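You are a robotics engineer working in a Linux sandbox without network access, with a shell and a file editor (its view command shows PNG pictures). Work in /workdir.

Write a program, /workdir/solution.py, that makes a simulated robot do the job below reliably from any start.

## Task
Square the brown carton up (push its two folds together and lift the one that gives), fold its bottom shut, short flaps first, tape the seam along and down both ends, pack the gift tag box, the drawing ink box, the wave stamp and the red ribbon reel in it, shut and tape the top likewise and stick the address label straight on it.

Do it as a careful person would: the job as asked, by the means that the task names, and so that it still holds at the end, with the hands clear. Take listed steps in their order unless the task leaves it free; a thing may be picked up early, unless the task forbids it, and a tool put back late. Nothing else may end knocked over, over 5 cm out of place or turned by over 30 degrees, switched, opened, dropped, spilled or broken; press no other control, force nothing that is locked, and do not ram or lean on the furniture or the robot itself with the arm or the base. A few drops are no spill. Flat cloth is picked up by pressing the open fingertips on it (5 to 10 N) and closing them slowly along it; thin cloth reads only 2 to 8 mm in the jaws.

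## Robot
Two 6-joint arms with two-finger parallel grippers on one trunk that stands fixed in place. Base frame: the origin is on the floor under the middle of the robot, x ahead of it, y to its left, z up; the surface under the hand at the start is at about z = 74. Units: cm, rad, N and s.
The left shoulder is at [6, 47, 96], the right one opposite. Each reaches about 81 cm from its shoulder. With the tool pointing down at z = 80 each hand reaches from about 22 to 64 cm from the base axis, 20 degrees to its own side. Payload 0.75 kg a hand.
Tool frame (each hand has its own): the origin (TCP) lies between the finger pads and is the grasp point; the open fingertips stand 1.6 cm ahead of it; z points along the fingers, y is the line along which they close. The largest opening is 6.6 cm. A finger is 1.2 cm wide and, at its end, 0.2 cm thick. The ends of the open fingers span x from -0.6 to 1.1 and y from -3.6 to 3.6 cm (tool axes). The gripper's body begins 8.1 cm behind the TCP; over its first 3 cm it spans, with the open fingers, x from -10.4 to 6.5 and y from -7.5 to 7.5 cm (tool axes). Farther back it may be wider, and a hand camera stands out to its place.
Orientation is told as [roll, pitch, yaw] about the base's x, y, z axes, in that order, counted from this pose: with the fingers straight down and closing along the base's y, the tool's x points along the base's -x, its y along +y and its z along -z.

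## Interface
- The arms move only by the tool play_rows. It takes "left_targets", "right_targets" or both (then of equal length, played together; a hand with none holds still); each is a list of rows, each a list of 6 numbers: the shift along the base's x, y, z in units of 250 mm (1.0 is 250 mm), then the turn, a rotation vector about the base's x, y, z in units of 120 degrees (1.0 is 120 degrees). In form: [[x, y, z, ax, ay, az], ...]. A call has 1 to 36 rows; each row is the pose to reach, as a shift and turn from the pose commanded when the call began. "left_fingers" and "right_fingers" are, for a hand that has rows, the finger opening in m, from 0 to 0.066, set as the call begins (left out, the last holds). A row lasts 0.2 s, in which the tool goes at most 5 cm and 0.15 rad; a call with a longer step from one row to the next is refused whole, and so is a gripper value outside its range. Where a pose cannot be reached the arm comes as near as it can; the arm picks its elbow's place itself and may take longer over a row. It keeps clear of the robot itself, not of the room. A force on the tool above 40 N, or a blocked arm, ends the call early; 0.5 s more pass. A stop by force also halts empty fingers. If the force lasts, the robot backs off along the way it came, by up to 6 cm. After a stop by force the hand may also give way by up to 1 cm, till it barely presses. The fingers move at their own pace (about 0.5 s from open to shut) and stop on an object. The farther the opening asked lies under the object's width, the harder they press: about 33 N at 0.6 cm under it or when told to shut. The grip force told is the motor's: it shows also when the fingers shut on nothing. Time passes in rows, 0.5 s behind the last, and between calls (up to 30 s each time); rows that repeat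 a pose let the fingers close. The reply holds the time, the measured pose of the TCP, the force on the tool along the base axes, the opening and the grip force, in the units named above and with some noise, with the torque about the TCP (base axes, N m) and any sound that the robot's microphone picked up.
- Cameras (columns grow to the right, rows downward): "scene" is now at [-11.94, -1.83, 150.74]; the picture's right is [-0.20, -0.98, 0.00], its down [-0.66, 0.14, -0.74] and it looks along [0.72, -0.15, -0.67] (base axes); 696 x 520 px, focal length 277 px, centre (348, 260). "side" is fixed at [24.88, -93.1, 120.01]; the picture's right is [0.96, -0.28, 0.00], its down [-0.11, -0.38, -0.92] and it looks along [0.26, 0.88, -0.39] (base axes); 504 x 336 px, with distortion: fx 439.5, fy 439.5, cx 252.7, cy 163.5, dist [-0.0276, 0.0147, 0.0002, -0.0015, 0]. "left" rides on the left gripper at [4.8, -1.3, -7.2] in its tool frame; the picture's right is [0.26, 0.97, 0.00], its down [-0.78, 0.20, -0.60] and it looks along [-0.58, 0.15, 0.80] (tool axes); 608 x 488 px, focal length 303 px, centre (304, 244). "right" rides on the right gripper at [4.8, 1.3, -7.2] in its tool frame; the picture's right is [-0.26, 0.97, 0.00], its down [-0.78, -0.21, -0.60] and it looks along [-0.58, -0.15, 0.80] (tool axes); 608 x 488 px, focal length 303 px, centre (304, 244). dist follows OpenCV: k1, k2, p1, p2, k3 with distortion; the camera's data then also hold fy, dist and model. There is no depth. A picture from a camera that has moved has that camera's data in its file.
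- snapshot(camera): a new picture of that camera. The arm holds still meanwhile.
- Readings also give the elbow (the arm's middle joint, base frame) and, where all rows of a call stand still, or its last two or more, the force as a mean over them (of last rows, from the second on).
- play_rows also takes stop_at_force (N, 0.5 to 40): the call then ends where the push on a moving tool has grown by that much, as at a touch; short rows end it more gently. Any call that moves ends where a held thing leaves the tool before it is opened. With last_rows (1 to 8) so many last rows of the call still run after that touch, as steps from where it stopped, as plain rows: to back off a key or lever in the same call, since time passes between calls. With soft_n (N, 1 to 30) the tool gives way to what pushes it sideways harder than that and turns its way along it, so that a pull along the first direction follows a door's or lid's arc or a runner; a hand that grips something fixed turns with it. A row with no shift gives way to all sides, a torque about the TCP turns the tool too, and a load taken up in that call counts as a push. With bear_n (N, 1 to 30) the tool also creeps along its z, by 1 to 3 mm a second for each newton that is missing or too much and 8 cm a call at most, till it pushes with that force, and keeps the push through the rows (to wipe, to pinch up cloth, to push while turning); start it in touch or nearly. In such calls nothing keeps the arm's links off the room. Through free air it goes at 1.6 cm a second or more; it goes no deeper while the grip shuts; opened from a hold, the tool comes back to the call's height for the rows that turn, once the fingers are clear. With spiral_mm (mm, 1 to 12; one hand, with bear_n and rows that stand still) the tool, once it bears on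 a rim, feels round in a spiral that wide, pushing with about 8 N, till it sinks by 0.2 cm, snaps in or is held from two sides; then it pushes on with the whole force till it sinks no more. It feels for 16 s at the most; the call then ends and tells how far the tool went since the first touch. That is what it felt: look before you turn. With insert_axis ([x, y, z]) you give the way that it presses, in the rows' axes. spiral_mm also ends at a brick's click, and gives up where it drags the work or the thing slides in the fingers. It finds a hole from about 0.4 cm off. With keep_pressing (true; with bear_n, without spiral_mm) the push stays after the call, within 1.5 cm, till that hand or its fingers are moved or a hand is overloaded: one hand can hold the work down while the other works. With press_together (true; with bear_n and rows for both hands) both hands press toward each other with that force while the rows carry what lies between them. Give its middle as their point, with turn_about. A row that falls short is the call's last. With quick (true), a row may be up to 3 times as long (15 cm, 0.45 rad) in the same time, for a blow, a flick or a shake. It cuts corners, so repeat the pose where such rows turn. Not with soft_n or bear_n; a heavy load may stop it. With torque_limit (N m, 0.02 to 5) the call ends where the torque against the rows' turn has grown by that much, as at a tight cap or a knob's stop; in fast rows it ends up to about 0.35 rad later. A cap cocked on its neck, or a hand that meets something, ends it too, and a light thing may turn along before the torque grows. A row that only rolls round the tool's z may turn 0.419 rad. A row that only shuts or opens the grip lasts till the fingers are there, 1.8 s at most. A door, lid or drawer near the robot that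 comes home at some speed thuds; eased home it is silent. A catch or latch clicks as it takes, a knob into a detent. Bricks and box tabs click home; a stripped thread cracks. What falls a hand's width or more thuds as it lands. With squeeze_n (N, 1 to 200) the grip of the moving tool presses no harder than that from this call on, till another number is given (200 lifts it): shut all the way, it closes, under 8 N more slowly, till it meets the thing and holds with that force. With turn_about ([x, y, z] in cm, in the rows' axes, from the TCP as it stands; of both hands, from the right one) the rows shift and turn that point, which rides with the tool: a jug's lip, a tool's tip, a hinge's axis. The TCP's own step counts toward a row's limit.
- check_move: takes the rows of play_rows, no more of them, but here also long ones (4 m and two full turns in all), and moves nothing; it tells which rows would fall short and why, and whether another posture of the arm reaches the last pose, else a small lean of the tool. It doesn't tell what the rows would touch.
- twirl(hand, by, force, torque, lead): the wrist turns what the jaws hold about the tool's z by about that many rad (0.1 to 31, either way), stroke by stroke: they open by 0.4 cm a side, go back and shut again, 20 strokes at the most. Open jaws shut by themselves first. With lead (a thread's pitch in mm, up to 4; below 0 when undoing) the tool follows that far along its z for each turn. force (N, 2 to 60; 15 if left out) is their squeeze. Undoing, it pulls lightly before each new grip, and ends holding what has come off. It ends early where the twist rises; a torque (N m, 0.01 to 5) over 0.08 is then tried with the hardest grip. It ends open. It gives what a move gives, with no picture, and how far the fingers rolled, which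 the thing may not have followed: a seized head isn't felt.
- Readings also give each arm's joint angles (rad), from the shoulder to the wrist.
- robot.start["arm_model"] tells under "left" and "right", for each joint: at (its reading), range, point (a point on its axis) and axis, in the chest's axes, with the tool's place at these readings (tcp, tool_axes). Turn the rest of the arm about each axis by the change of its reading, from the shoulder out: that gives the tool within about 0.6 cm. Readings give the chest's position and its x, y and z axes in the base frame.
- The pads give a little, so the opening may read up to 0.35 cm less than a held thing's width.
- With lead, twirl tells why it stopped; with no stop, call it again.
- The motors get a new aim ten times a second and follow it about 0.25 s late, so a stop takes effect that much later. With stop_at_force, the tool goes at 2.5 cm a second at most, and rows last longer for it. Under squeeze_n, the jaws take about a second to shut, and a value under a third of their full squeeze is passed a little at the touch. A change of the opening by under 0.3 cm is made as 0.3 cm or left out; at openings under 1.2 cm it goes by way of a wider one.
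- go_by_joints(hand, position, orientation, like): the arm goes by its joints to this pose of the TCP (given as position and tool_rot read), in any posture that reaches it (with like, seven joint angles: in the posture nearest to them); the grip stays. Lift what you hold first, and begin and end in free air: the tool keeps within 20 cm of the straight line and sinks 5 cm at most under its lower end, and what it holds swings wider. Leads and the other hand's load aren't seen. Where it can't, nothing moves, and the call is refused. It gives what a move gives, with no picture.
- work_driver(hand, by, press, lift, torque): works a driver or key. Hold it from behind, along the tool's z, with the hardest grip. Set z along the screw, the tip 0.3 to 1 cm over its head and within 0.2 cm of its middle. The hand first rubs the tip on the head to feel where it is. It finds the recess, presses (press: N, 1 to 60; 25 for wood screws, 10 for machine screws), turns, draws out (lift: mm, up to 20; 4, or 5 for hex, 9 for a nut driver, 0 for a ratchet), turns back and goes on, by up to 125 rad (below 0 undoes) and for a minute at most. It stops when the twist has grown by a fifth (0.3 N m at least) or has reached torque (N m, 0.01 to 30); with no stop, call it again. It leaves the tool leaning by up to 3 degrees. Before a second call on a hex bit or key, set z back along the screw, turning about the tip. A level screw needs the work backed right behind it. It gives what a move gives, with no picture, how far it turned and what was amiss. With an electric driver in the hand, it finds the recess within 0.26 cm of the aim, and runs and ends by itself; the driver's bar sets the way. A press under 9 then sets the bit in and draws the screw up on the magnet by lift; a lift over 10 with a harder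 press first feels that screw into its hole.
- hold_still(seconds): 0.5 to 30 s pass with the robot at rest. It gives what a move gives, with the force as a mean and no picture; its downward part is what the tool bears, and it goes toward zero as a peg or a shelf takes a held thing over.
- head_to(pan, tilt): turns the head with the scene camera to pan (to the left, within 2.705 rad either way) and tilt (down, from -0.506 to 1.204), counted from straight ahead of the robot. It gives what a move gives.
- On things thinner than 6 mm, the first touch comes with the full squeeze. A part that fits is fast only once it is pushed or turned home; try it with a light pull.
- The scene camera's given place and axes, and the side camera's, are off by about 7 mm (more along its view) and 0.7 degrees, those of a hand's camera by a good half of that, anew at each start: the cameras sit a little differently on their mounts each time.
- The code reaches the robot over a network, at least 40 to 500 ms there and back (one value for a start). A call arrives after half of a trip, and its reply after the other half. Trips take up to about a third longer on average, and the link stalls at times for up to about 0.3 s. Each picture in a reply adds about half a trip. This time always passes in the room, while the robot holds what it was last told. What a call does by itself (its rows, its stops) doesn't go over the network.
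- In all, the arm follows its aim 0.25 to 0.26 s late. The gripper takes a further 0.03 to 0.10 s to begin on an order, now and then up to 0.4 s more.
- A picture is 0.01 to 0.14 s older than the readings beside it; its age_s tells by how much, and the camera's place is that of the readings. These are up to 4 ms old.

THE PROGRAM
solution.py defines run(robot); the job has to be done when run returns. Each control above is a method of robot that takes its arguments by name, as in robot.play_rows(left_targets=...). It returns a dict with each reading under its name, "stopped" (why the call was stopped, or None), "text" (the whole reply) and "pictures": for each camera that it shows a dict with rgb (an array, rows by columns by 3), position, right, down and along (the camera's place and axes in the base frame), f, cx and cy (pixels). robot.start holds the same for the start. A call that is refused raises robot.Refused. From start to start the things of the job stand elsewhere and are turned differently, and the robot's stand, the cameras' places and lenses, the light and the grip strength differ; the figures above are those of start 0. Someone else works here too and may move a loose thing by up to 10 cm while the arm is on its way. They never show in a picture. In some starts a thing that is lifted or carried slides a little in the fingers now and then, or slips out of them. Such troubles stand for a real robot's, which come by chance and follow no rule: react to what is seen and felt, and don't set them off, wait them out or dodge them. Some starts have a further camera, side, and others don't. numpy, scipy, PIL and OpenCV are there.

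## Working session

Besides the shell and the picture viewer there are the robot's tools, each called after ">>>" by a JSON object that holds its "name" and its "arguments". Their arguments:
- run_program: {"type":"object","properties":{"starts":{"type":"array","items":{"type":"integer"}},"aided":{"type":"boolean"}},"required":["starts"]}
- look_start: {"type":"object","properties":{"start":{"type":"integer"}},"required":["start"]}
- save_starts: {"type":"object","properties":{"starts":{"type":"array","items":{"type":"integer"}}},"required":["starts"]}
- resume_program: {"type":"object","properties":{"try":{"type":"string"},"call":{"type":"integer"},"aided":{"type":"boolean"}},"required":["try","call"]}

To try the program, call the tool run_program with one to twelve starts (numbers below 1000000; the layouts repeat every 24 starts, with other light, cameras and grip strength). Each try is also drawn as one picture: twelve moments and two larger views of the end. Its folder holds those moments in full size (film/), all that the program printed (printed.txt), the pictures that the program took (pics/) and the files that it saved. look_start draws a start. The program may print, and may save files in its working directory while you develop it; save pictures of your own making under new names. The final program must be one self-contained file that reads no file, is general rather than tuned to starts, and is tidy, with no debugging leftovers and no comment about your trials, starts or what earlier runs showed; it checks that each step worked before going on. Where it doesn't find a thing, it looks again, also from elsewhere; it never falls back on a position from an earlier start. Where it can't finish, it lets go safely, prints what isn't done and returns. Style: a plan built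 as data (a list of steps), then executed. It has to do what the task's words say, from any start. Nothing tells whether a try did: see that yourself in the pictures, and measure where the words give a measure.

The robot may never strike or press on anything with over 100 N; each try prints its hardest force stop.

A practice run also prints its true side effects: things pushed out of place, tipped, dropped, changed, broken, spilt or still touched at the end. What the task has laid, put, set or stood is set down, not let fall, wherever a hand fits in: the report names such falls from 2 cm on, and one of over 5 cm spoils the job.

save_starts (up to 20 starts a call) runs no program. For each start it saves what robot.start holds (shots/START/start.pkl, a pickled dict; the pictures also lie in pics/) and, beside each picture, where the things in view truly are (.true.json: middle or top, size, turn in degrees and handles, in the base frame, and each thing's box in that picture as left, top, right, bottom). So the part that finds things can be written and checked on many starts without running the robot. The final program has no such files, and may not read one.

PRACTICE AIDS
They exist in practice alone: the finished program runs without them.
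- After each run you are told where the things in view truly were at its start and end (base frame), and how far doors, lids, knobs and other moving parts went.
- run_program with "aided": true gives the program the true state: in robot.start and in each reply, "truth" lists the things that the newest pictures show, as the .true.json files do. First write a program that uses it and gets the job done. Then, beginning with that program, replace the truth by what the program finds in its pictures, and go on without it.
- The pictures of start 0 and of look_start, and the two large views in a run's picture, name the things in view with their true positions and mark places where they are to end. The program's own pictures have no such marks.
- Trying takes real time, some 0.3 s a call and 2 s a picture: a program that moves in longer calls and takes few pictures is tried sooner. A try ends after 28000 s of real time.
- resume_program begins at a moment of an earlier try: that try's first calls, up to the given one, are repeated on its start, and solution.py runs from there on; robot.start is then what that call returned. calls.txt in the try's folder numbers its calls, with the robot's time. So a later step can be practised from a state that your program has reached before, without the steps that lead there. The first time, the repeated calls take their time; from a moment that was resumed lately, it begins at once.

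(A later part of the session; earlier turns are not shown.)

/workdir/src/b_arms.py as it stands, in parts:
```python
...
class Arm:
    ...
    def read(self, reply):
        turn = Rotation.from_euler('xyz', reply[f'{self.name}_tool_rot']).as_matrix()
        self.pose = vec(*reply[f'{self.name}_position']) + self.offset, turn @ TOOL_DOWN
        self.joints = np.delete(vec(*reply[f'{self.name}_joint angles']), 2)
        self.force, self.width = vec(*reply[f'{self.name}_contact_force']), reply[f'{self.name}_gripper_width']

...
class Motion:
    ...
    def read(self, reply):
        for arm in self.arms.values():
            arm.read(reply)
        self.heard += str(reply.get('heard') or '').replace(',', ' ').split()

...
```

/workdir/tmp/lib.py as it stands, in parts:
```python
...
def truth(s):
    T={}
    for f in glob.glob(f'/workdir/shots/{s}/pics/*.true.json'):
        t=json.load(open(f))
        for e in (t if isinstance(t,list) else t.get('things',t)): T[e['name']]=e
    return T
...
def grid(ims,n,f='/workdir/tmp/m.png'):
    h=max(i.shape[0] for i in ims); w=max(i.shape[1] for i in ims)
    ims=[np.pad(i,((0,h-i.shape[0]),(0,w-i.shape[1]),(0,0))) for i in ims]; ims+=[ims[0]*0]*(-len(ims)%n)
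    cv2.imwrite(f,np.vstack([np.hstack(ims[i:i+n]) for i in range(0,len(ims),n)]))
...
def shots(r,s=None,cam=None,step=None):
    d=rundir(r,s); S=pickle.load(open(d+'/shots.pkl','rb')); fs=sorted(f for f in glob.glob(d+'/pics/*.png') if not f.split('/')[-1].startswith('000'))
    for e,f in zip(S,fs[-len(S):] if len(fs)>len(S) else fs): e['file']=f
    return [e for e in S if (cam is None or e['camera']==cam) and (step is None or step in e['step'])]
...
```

View /workdir/tmp/m.png

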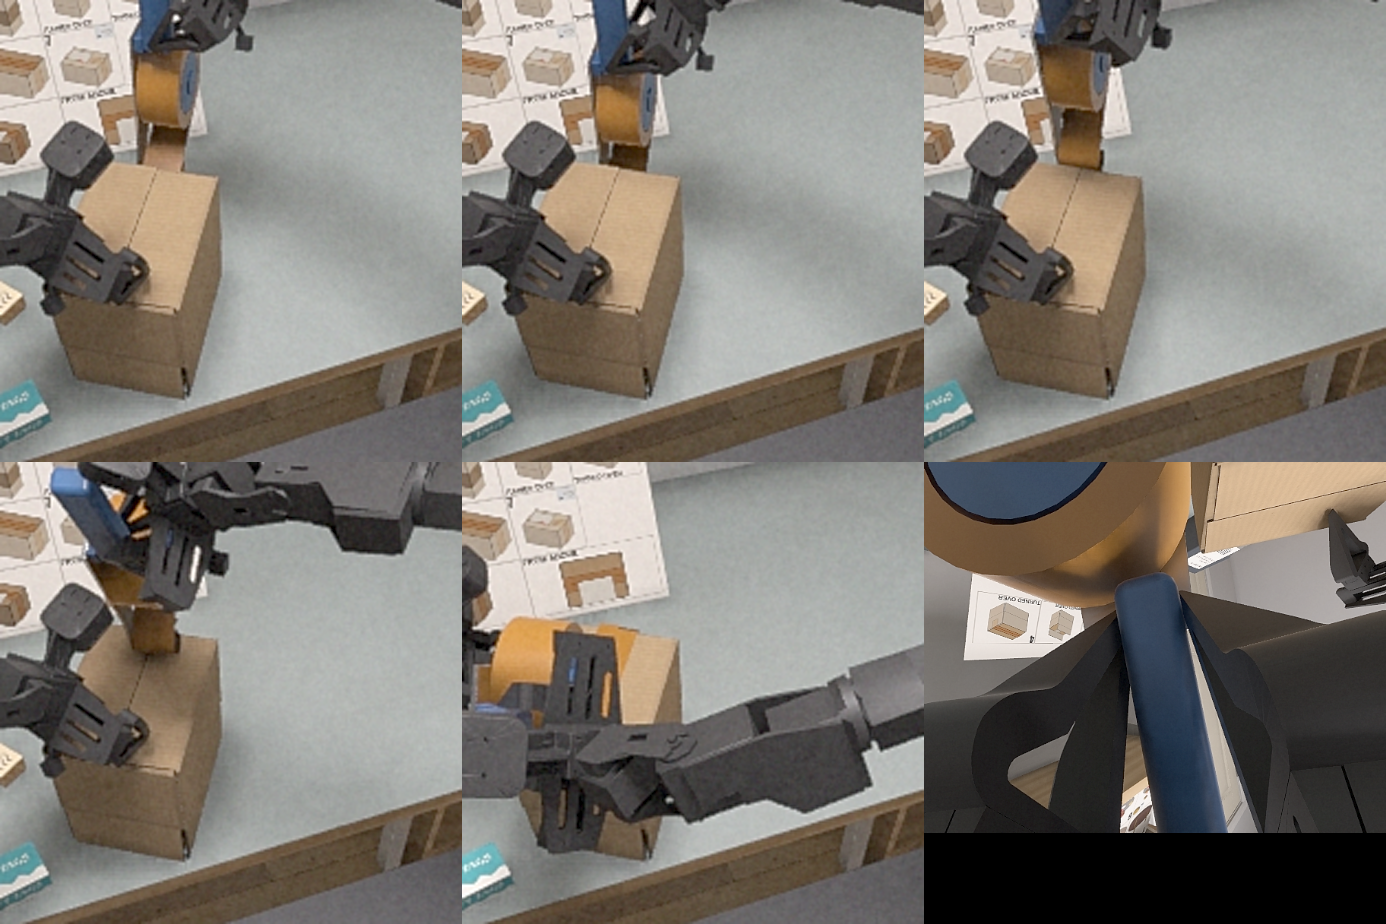

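```bash
cd /workdir; for n in 052 053 054 055 056 057 058 059 060; do r=$(ls -d runs/${n}_*); echo "== $r"; sed -n '/^def run/,$p' $r/solution.py | cut -c1-250 | tail -n +3; done
```

```text
== runs/052_start3
    c,K,th=carton(g,say='start')
    s=-K[:,0]; az=azof(s)
    g.move(left=(g.des['left'][0]+V(0,6,8),None),push={'left':0*Z},v=8)
    p,R=g.mem['gunhome']
    g.move(right=gunat(g,V(40,-36,96),gunframe(az,20)))
    g.jmove(right=(p+Z*15,R))
    g.move(right=(p+Z*3,R)); g.move(right=(p+Z*.8,R),v=3,push={'right':0*Z}); g.grip('right',5); g.mem['gun']=False
    g.move(right=[(p-R[:,2]*4,R),(p-R[:,2]*7+Z*8,R)])
    flip(g,c,K,(44,-15),85)
    carton(g,say='end'); g.snap('side')
== runs/053_start3
    c,K,th=carton(g,say='start')
    s=-K[:,0]; az=azof(s)
    g.move(left=(g.des['left'][0]+V(0,6,8),None),push={'left':0*Z},v=8)
    p,R=g.mem['gunhome']
    g.move(right=gunat(g,V(40,-36,96),gunframe(az,20)))
    g.jmove(right=(p+Z*15,R))
    g.move(right=(p+Z*3,R)); g.move(right=(p+Z*.8,R),v=3,push={'right':0*Z}); g.grip('right',5); g.mem['gun']=False
    g.move(right=[(p-R[:,2]*4,R),(p-R[:,2]*7+Z*8,R)])
    flip(g,c,K,(44,-15),85)
    carton(g,say='end'); g.snap('side')
== runs/054_start3
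    c,K,th=carton(g,say='start')
    g.jmove(left=(V(35,22,104),aim(0,10)))
    az=azof(-K[:,0]); d=hd(az+90)
    for tag,R,off,zl in (('along',aim(az+90,0),0,79),('across',aim(az,0),0,81),('tilt20',aim(az+90,20),2.6,76.5),('tilt28',aim(az+90,28),3.6,76.5)):
        c,K,th=carton(g)
        p=V(c[0],c[1],0)+d*off
        transit(g,zs=94,right=(p+Z*90,R),fingers={'right':4.5}); g.settle('right')
        for z in np.arange(86,zl-.1,-1.):
            g.move(right=(p+Z*z,R),v=4,hold=1)
            if g.p['right'][2]-z>.9: break
            if z<82 and 'tilt' in tag: carton(g,say=f'{tag} {r2(g.p["right"]-c)}')
        g.say(tag,('right',)); carton(g,say=tag); g.snap('side')
        g.move(right=(p+Z*95,R))
== runs/055_start3
    c,K,th=carton(g,say='start')
    sg=1;hz=4.68
    n=-K[:,0]*sg; H=c-n*10.17+Z*hz
    R=aim(azof(K[:,0])+90,8)
    at=lambda w,z: tip(H+n*(w/2-.2-max(0,w-4.5))+Z*z+hd(azof(K[:,0])+90)*1.2,R)
    g.move(left=(g.des['left'][0]+V(0,12,8),None))
    transit(g,zs=H[2]+9,right=at(5.5,6),fingers={'right':5.5})
    for z,T in ((-.3,1),(-.3,10),(-.3,30),(-1.3,2),(-1.3,30),(-2.2,2),(-2.2,30)):
        g.move(right=at(4.5,z),v=6,fingers={'right':4.5}); g.read(robot.hold_still(seconds=T)); flaps(g,f'in {z} {T}')
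        g.move(right=at(4.5,4),v=8,hold=3); flaps(g,'   out')
    g.read(robot.hold_still(seconds=30)); flaps(g,'later')
== runs/056_start3
    c,K,th=carton(g,say='start')
    az=azof(-K[:,0]); d=hd(az+90); e=hd(az)
    R=aim(az-90,0); P=c+d*7.175+Z*10.2-e*3
    R=aim(az,0)@Ry(rd(-30))
    print(R[:,2])
    transit(g,left=(P+Z*5,R),fingers={'left':3}); g.settle('left'); g.move(left=(P,R),v=6); g.grip('left',0); carton(g,say='pinched')
    n=e; H=c-n*10.17+Z*4.68-d*2
    R=aim(az,0)@Rx(rd(20))@Rz(rd(0)); R=aim(az+90,20,90)
    transit(g,zs=H[2]+9,right=arc(H,n,R,0,5,2.5),fingers={'right':0})
    g.move(right=[arc(H,n,R,a,4) for a in (0,20,40,60,80,92)],v=5); flaps(g,'90','top'); carton(g,say='')
    up=tip(H+n*3+Z*5,R)
    g.move(right=up,hold=2); flaps(g,'out','top')
    for z,r,T in ((.2,3.5,10),(.2,3.5,30),(-1.3,3.3,2),(-1.3,3.3,30),(-2.2,2.8,2),(-2.2,2.8,30)):
        g.move(right=[tip(H+n*3.3+Z*2,R),tip(H+n*r+Z*z,R)],v=6); g.read(robot.hold_still(seconds=T)); flaps(g,f'in {z} {T}','top')
        g.move(right=up,v=8,hold=3); flaps(g,'   out','top')
    g.read(robot.hold_still(seconds=30)); flaps(g,'later','top'); g.snap('side')
== runs/057_start3
    c,K,th=carton(g,say='start')
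    swing(g,c,K,1,(44,-13),-70-azof(-K[:,0]))
    c,K,th=carton(g,say='swung')
    pairfold(g,c,K[:,0],10.17,4.68,F=2)
    c,K,th=carton(g,say='folded')
    sg=-1;hz=4.68
    n=-K[:,0]*sg; H=c-n*10.17+Z*hz
    R=aim(azof(-K[:,0])+90,8)
    at=lambda w,z: tip(H+n*(w/2-.2-max(0,w-4.5))+Z*z+hd(azof(-K[:,0])+90)*1.2,R)
    g.move(left=(g.des['left'][0]+V(0,12,8),None))
    transit(g,zs=H[2]+9,right=at(5.5,6),fingers={'right':5.5})
    for z,T in ((.2,1),(.2,10),(.2,30),(-1.,2),(-1.,30),(-2.,2),(-2.,30)):
        g.move(right=at(4.5,z),v=6,fingers={'right':4.5}); g.read(robot.hold_still(seconds=T)); flaps(g,f'in {z} {T}','top')
        g.move(right=at(4.5,4),v=8,hold=3); flaps(g,'   out','top')
    g.read(robot.hold_still(seconds=30)); flaps(g,'later','top'); carton(g,say='')
== runs/058_start3
    c,K,th=carton(g,say='start')
    swing(g,c,K,1,(45,-27),-10-azof(-K[:,0]))
    g.jmove(right=(V(38,-40,106),aim(0,10)))
    for n,a,b,rho,dz in (('gift tag box',3.2,3,15,0),('wave stamp',-3.2,3,-15,1),('drawing ink box',-.3,3.2,0,2),('red ribbon reel',0,-3.2,0,2)):
        pick(g,'left',n,depth=1.8); place(g,'left',n,(41,0),-40 if 'ink' in n or 'reel' in n else -80,depth=1.8)
        transit(g,zs=95,left=(V(35,22,104),aim(0,10)))
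        pick(g,'right',n); pack(g,n,a,b,rho,dz)
    g.snap('right')
== runs/059_start3
    c,K,th=carton(g,say='start')
    spread(g,c,-K[:,1])
    transit(g,zs=95,left=(V(35,22,104),aim(0,10)))
    for tilt,rho,a,b in ((22,0,0,2.8),(22,25,4.5,2.8),(22,-25,-4.5,2.8),(22,0,0,-2.8)):
        c,K,th=carton(g); e=K[:,0]*np.sign(K[0,0]); d=np.cross(Z,e)*np.sign(b)
        R=rv(np.cross(-Z,e)*rd(rho))@aim(azof(d),tilt)
        p=V(c[0],c[1],0)+e*a+d*abs(b)
        transit(g,zs=94,right=(p+Z*92,R),fingers={'right':5}); g.settle('right'); g.move(right=(p+Z*82,R),v=8); g.settle('right')
        g.move(right=(p+Z*77.2,R),v=4,hold=1); g.say(f'{tilt} {rho}',('right',)); carton(g,say=''); g.snap('side')
        g.move(right=(p+Z*95,R))
== runs/060_start3
    L=V(64.1,14.3,81.5); az=5; e=hd(az)
    R=aim(az,70,-90); p=L-e*4.6
    transit(g,zs=80,right=(V(38,-35,104),aim(20,10)))
    transit(g,zs=80,left=(p-e*6+Z*1,R),fingers={'left':3}); g.settle('left')
    lab(g,'before',('left','scene','side'))
    g.move(left=(p,R),v=5); g.settle('left'); lab(g,'at')
    g.grip('left',0); lab(g,'shut')
    g.shift('left',-e*3,v=4); lab(g,'pull')
    g.shift('left',-e*4+Z*1,v=4); lab(g,'pull',('left','side'))
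    g.shift('left',-e*4+Z*5,v=4); lab(g,'pull',('left','side'))
    g.shift('left',Z*10,v=8); lab(g,'up',('left','side','scene'))
```

```bash
cd /workdir; for n in 055 056 057 058 059; do r=$(ls -d runs/${n}_*); echo "== $r"; cut -c1-175 $r/printed.txt | sed 's/ex \[.*ez/ez/; s/array//g' | head -34; done
```

```text
== runs/055_start3
resumed from /workdir/runs/033_start3/states.pkl 199.0
[199.0] start c [45.4, -13.6, 86.2] ez [0.0, -0.0, -1.0] th 62 {bb: -1, fb: -1, ft: -1, lb: 7, lt: 0, rb: 0} res 0.06
Traceback (most recent call last):
  File "solution.py", line 444, in run
    transit(g,zs=H[2]+9,right=at(5.5,6),fingers={'right':5.5})
    ~~~~~~~^^^^^^^^^^^^^^^^^^^^^^^^^^^^^^^^^^^^^^^^^^^^^^^^^^^
  File "solution.py", line 352, in transit
    if q0[4]*q1[4]<0 or min(abs(q0[4]),abs(q1[4]))<.12:
             ~~^^^
TypeError: 'NoneType' object is not subscriptable
== runs/056_start3
resumed from /workdir/runs/053_start3/states.pkl 401.6
[401.6] start c [42.9, -14.9, 79.2] ez [-0.0, -0.0, 1.0] th 87 {bt: 1, ft: 0, lb: 90, lt: 0, rt: 0} res 0.05
[ 0.5  -0.03 -0.87]
Traceback (most recent call last):
  File "solution.py", line 443, in run
    transit(g,left=(P+Z*5,R),fingers={'left':3}); g.settle('left'); g.move(left=(P,R),v=6); g.grip('left',0); carton(g,say='pinched')
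    ~~~~~~~^^^^^^^^^^^^^^^^^^^^^^^^^^^^^^^^^^^^^
  File "solution.py", line 349, in transit
    qe=ik(h,p,R,near=near[0]) if near else pick_q(h,p,R,q0)
                                           ~~~~~~^^^^^^^^^^
  File "solution.py", line 332, in pick_q
    if not S: raise RuntimeError(f'no ik {h} {r2(p)}')
              ^^^^^^^^^^^^^^^^^^^^^^^^^^^^^^^^^^^^^^^^
RuntimeError: no ik left [40.2, -7.6, 94.4]
== runs/057_start3
resumed from /workdir/runs/053_start3/states.pkl 401.6
[401.6] start c [42.9, -14.9, 79.2] ez [-0.0, -0.0, 1.0] th 87 {bt: 1, ft: 0, lb: 90, lt: 0, rt: 0} res 0.05
[416.6] swung c [44.5, -12.6, 79.2] ez [-0.0, 0.0, 1.0] th 87 {bb: 90, bt: 1, ft: -1, lb: 90, lt: 0, rb: 90, rt: 0} res 0.05
[426.5] ready L p[39.0, 0.9, 89.3] d[-0.1, 0.0, -0.6] F[2.0, -2.0, -3.0] w6.6 R p[49.7, -25.9, 90.1] d[-0.0, 0.0, 0.2] F[0.0, 0.0, 1.0] w6.6
[441.6] folded b90 L [-2.0, 1.0, 4.0] R [-3.0, -2.0, 4.0]
[441.6]  L p[42.5, -7.1, 85.3] d[0.3, -0.2, 0.1] F[-2.0, 1.0, 4.0] w6.6 R p[47.2, -18.0, 86.3] d[0.5, 0.3, 1.2] F[-3.0, -2.0, 4.0] w6.6
[443.1] let go l90 L [4.0, -5.0, -2.0] R [1.0, -0.0, -3.0]
[443.1] folded c [44.6, -12.6, 79.2] ez [-0.0, 0.0, 1.0] th 87 {bt: 0, ft: -1, lb: 90, lt: 52, rt: 56} res 0.05
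[453.7] in 0.2 1 b0 f-1 l78 r56 L [2.0, -2.0, -1.0] R [0.0, 1.0, 3.0]
[455.5]    out b0 f-1 l52 r56 L [2.0, -2.0, -2.0] R [0.0, 1.0, -2.0]
[467.5] in 0.2 10 b0 f-1 l78 r56 L [1.0, -1.0, -1.0] R [-0.0, 0.0, 4.0]
[469.4]    out b0 f-1 l52 r56 L [1.0, -1.0, -1.0] R [4.0, 3.0, -2.0]
[501.4] in 0.2 30 b0 f-1 l79 r56 L [1.0, -1.0, -0.0] R [-2.0, 0.0, 3.0]
[503.2]    out b0 f-1 l52 r56 L [0.0, -0.0, -1.0] R [1.0, 1.0, -3.0]
[507.4] in -1.0 2 b0 f-1 l93 r56 L [1.0, 0.0, 0.0] R [-0.0, 0.0, 6.0]
[509.5]    out b0 f-1 l54 r56 L [1.0, -1.0, -1.0] R [2.0, 2.0, -2.0]
[541.6] in -1.0 30 b0 f-1 l95 r56 L [-0.0, 0.0, 1.0] R [1.0, 0.0, 5.0]
[543.7]    out b0 f-1 l56 r56 L [1.0, 1.0, 0.0] R [1.0, -0.0, -3.0]
[547.9] in -2.0 2 b0 f-1 l108 r56 L [-0.0, 0.0, 0.0] R [0.0, 1.0, 7.0]
[550.0]    out b0 f-1 l62 r56 L [-0.0, 0.0, 0.0] R [1.0, 0.0, -3.0]
[582.1] in -2.0 30 b0 f-1 l111 r56 L [-0.0, 0.0, 1.0] R [1.0, 0.0, 4.0]
[584.2]    out b0 f-1 l66 r56 L [1.0, -1.0, 0.0] R [0.0, 1.0, -3.0]
[614.8] later b0 f-1 l66 r56 L [-1.0, -0.0, 1.0] R [1.0, 0.0, -1.0]
[614.8]  c [43.7, -11.6, 79.2] ez [-0.0, 0.0, 1.0] th 87 {bt: 0, ft: -1, lb: 90, lt: 66, rt: 56} res 0.06
== runs/058_start3
resumed from /workdir/runs/053_start3/states.pkl 401.6
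[401.6] start c [42.9, -14.9, 79.2] ez [-0.0, -0.0, 1.0] th 87 {bt: 1, ft: 0, lb: 90, lt: 0, rt: 0} res 0.05
gift tag box left held [-0.5, 0.0, 2.6] -1 0 w 5.09
  put (([40.7,  0. , 75.5]), -81.0, 0)
gift tag box right held [-0.3, -0.5, 1.8] 0 2 w 5.09
[466.1] in R p[48.0, -24.5, 80.5] d[-0.3, -0.1, 0.1] F[0.0, 0.0, 3.0] w5.09
   before (([ 48. , -23.8,  79.5]), -87.0, 31)
   after (([ 48.5, -24.5,  76.2]), -91.0, 0)
[469.4]  c [45.0, -26.2, 79.2] ez [-0.0, -0.0, 1.0] th 87 {bb: 90, bt: -1, ft: -2, lb: 90, lt: 0, rt: 0} res 0.07
Traceback (most recent call last):
  File "solution.py", line 467, in run
    pick(g,'left',n,depth=1.8); place(g,'left',n,(41,0),-40 if 'ink' in n or 'reel' in n else -80,depth=1.8)
    ~~~~^^^^^^^^^^^^^^^^^^^^^^
  File "solution.py", line 448, in pick
    transit(g,zs=93,**{h:(p+Z*5,R)},fingers={h:6.6}); g.settle(h); g.move(**{h:(p,R)},v=6); g.settle(h); g.grip(h,0,kw=None) if 0 else g.rows({h:[g.des[h]]*6},{h:0},squeeze_n=
    ~~~~~~~^^^^^^^^^^^^^^^^^^^^^^^^^^^^^^^^^^^^^^^^^
  File "solution.py", line 352, in transit
    if q0[4]*q1[4]<0 or min(abs(q0[4]),abs(q1[4]))<.12:
             ~~^^^
TypeError: 'NoneType' object is not subscriptable
== runs/059_start3
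resumed from /workdir/runs/053_start3/states.pkl 401.6
[401.6] start c [42.9, -14.9, 79.2] ez [-0.0, -0.0, 1.0] th 87 {bt: 1, ft: 0, lb: 90, lt: 0, rt: 0} res 0.05
[409.2] 4.5 11 c [42.8, -14.9, 79.2] ez [0.0, -0.0, 1.0] th 87 {bt: 3, ft: 4, lb: 90, lt: 0, rt: 0} res 0.03
[410.4] 5 9.5 c [42.8, -14.9, 79.2] ez [0.0, -0.0, 1.0] th 87 {bt: 2, ft: 7, lb: 90, lt: 0, rt: 0} res 0.03
  stopped: stopped in row 3 (right hand): the force on the tool passed its limit at 44 N (the reading
[411.7] 6.5 8.3 c [42.9, -14.8, 79.2] ez [-0.0, -0.0, 1.0] th 87 {bb: 90, bt: -1, ft: 0, lb: 90, lt: 0, rt: 0} res 0.04
[413.8] 8 7.6 c [42.9, -14.8, 79.2] ez [0.0, -0.0, 1.0] th 87 {bb: 90, bt: -9, ft: -46, lb: 90, lt: 0, rt: 0} res 0.05
[415.0] 9 7.0 c [42.9, -14.8, 79.2] ez [0.0, -0.0, 1.0] th 87 {bb: 90, bt: -18, ft: -50, lb: 90, lt: 0, rt: 0} res 0.05
[415.0]  L p[43.8, -5.7, 92.6] d[0.5, -0.8, 5.2] F[1.0, -3.0, 19.0] w4.94 R p[42.6, -24.2, 88.5] d[0.3, 0.7, 1.0] F[3.0, 6.0, 8.0] w4.94
[416.7] spread c [43.2, -14.6, 79.2] ez [-0.0, -0.0, 1.0] th 87 {bb: 90, bt: -6, ft: -23, lb: 90, lt: 0, rt: 0} res 0.06
[430.1] 22 0 R p[43.9, -10.9, 79.0] d[0.7, 0.9, 1.8] F[-4.0, -1.0, 16.0] w4.97
[430.1]  c [43.2, -14.6, 79.3] ez [-0.0, 0.01, 1.0] th 87 {bb: 90, bt: -8, ft: -23, lb: 90, lt: 0, rt: 0} res 0.05
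[441.0] 22 25 R p[47.6, -9.4, 80.5] d[-0.1, 2.4, 3.3] F[-7.0, -0.0, 27.0] w4.97
[441.0]  c [43.2, -14.6, 79.2] ez [-0.0, -0.0, 1.0] th 87 {bb: 90, bt: -21, ft: -23, lb: 90, lt: 0, rt: 0} res 0.06
[452.5] 22 -25 R p[39.8, -10.4, 80.1] d[1.1, 1.4, 2.9] F[-4.0, -1.0, 24.0] w4.97
[452.5]  c [43.2, -14.6, 79.2] ez [-0.0, 0.0, 1.0] th 87 {bb: 90, bt: -14, ft: -23, lb: 90, lt: 0, rt: 0} res 0.05
[467.9] 22 0 R p[43.0, -17.4, 77.1] d[-0.2, -0.0, -0.1] F[-0.0, 0.0, 1.0] w4.97
[467.9]  c [43.2, -14.6, 79.2] ez [-0.0, -0.0, 1.0] th 87 {bb: 90, bt: -7, ft: -23, lb: 90, lt: 0, rt: 0} res 0.05
```

```bash
cd /workdir; cat > tmp/t1.py <<'E'
exec(open('/workdir/tmp/lib.py').read())
for s in range(24):
    T=truth(s); t=T.get('address label')
    if t: print(s,t['centre'][:2],round(t['yaw']+90),end=' | ')
im=cv2.imread('/workdir/runs/051_start3/pics/292_scene.png')
import glob
best=None
f=sorted(glob.glob('/workdir/runs/066_start16/pics/*right.png'))
print(len(f))
ims=[cv2.resize(cv2.imread('/workdir/start0/pics/000_side.png'),None,fx=1.4,fy=1.4)]
S=shots(66,16,'scene')
ims.append(cv2.resize(cv2.imread(S[2]['file'])[120:225,220:360],None,fx=5,fy=5,interpolation=cv2.INTER_CUBIC))
grid(ims,2)
E
python3 tmp/t1.py; cut -c1-220 runs/063_start3/printed.txt
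```

```text
0 [63.5, 6.5] 1 | 1 [62.4, 7.8] 5 | 2 [58.8, 2.6] 7 | 3 [64.1, 14.3] 5 | 4 [64.0, 9.8] 3 | 5 [65.5, 9.0] 0 | 6 [64.0, 10.6] -16 | 7 [60.5, 9.0] 0 | 8 [60.3, 13.6] 0 | 9 [60.5, 9.0] 0 | 10 [62.5, 11.3] -18 | 11 [60.5, 9.0] 0 | 12 [60.3, 10.1] 6 | 13 [60.5, 9.0] 0 | 14 [65.1, 8.4] -12 | 15 [60.5, 9.0] 0 | 16 [53.5, 11.9] -14 | 17 [65.5, 14.0] 0 | 18 [60.5, 9.0] 0 | 19 [66.8, 16.0] 13 | 20 [60.5, 9.0] 0 | 21 [69.1, 14.1] 4 | 22 [61.2, 11.7] -26 | 23 [65.5, 9.0] 0 | 17
resumed from /workdir/runs/051_start3/states.pkl 349.0
[349.0]  c [43.9, -8.6, 86.1] ex [0.87, -0.49, 0.0] ez [0.0, -0.0, -1.0] th 87 {bb: 90, bt: 1, fb: 90, ft: 1, lb: 90, lt: 0} res 0.06
[389.7] up ([52.4, 13.3, 98.8], -86.0, 33, [96.0, 101.6]) L [47.0, 12.7, 101.5] [0.0, -0.0, -2.0] R [38.2, -34.9, 105.2] [2.0, 0.0, -0.0]
[393.9] over ([46.3, -6.9, 99.2], -120.0, 34, [96.4, 102.1]) L [41.4, -4.5, 102.0] [-2.0, 3.0, 1.0] R [38.2, -34.9, 105.3] [2.0, 0.0, 0.0]
[395.9] z6 ([46.4, -7.0, 94.9], -120.0, 35, [91.9, 97.8]) L [41.5, -4.6, 97.8] [0.0, -1.0, 2.0] R [38.2, -34.9, 105.3] [1.0, 0.0, -0.0]
[397.1] z4.5 ([46.3, -6.7, 93.8], -120.0, 28, [91.4, 96.3]) L [41.2, -4.2, 96.3] [-0.0, -0.0, 1.0] R [38.2, -34.9, 105.3] [1.0, 0.0, -1.0]
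[398.3] z3 ([46.1, -6.7, 93.1], -120.0, 19, [91.4, 94.8]) L [40.8, -4.0, 94.9] [1.0, 0.0, 2.0] R [38.2, -34.9, 105.3] [2.0, 0.0, 0.0]
[399.6] z1.5 ([45.8, -6.4, 92.3], -120.0, 6, [91.4, 93.2]) L [40.4, -3.6, 93.3] [1.0, -1.0, 1.0] R [38.2, -34.9, 105.3] [0.0, -0.0, -0.0]
[400.8] z0.6 ([45.9, -6.5, 92.0], -120.0, 0, [91.4, 92.7]) L [40.4, -3.6, 92.8] [0.0, 1.0, 4.0] R [38.2, -34.9, 105.3] [2.0, 1.0, 1.0]
[406.7] pressed ([46.1, -6.2, 92.0], -120.0, 0, [91.3, 92.7]) L [40.6, -3.5, 92.8] [-1.0, 3.0, 5.0] R [46.0, -8.2, 93.4] [-2.0, -2.0, 16.0]
[408.9] open ([46.1, -6.2, 91.9], -120.0, 0, [91.3, 92.4]) L [40.7, -3.5, 93.0] [-2.0, 2.0, 3.0] R [46.0, -8.2, 93.4] [-4.0, -3.0, 16.0]
[410.4] out2 ([46.0, -6.2, 91.6], -120.0, 0, [91.3, 91.9]) L [38.9, -2.6, 92.8] [2.0, -4.0, -1.0] R [46.0, -8.2, 93.4] [-4.0, -2.0, 15.0]
[412.2] out6 ([46.0, -6.2, 91.6], -120.0, 0, [91.3, 91.8]) L [35.1, -0.8, 93.0] [2.0, -5.0, -3.0] R [46.0, -8.2, 93.4] [-3.0, -3.0, 15.0]
[414.8] wiped ([41.5, -4.0, 91.5], -119.0, 0, [91.3, 91.7]) L [35.1, -0.8, 93.0] [2.0, -5.0, -3.0] R [41.4, -6.0, 93.4] [6.0, 1.0, 10.0]
[416.1] end ([40.6, -3.8, 91.4], -119.0, 0, [91.4, 91.5]) L [35.1, -0.8, 93.0] [2.0, -4.0, -3.0] R [40.0, -4.9, 100.2] [1.0, 1.0, -3.0]
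```

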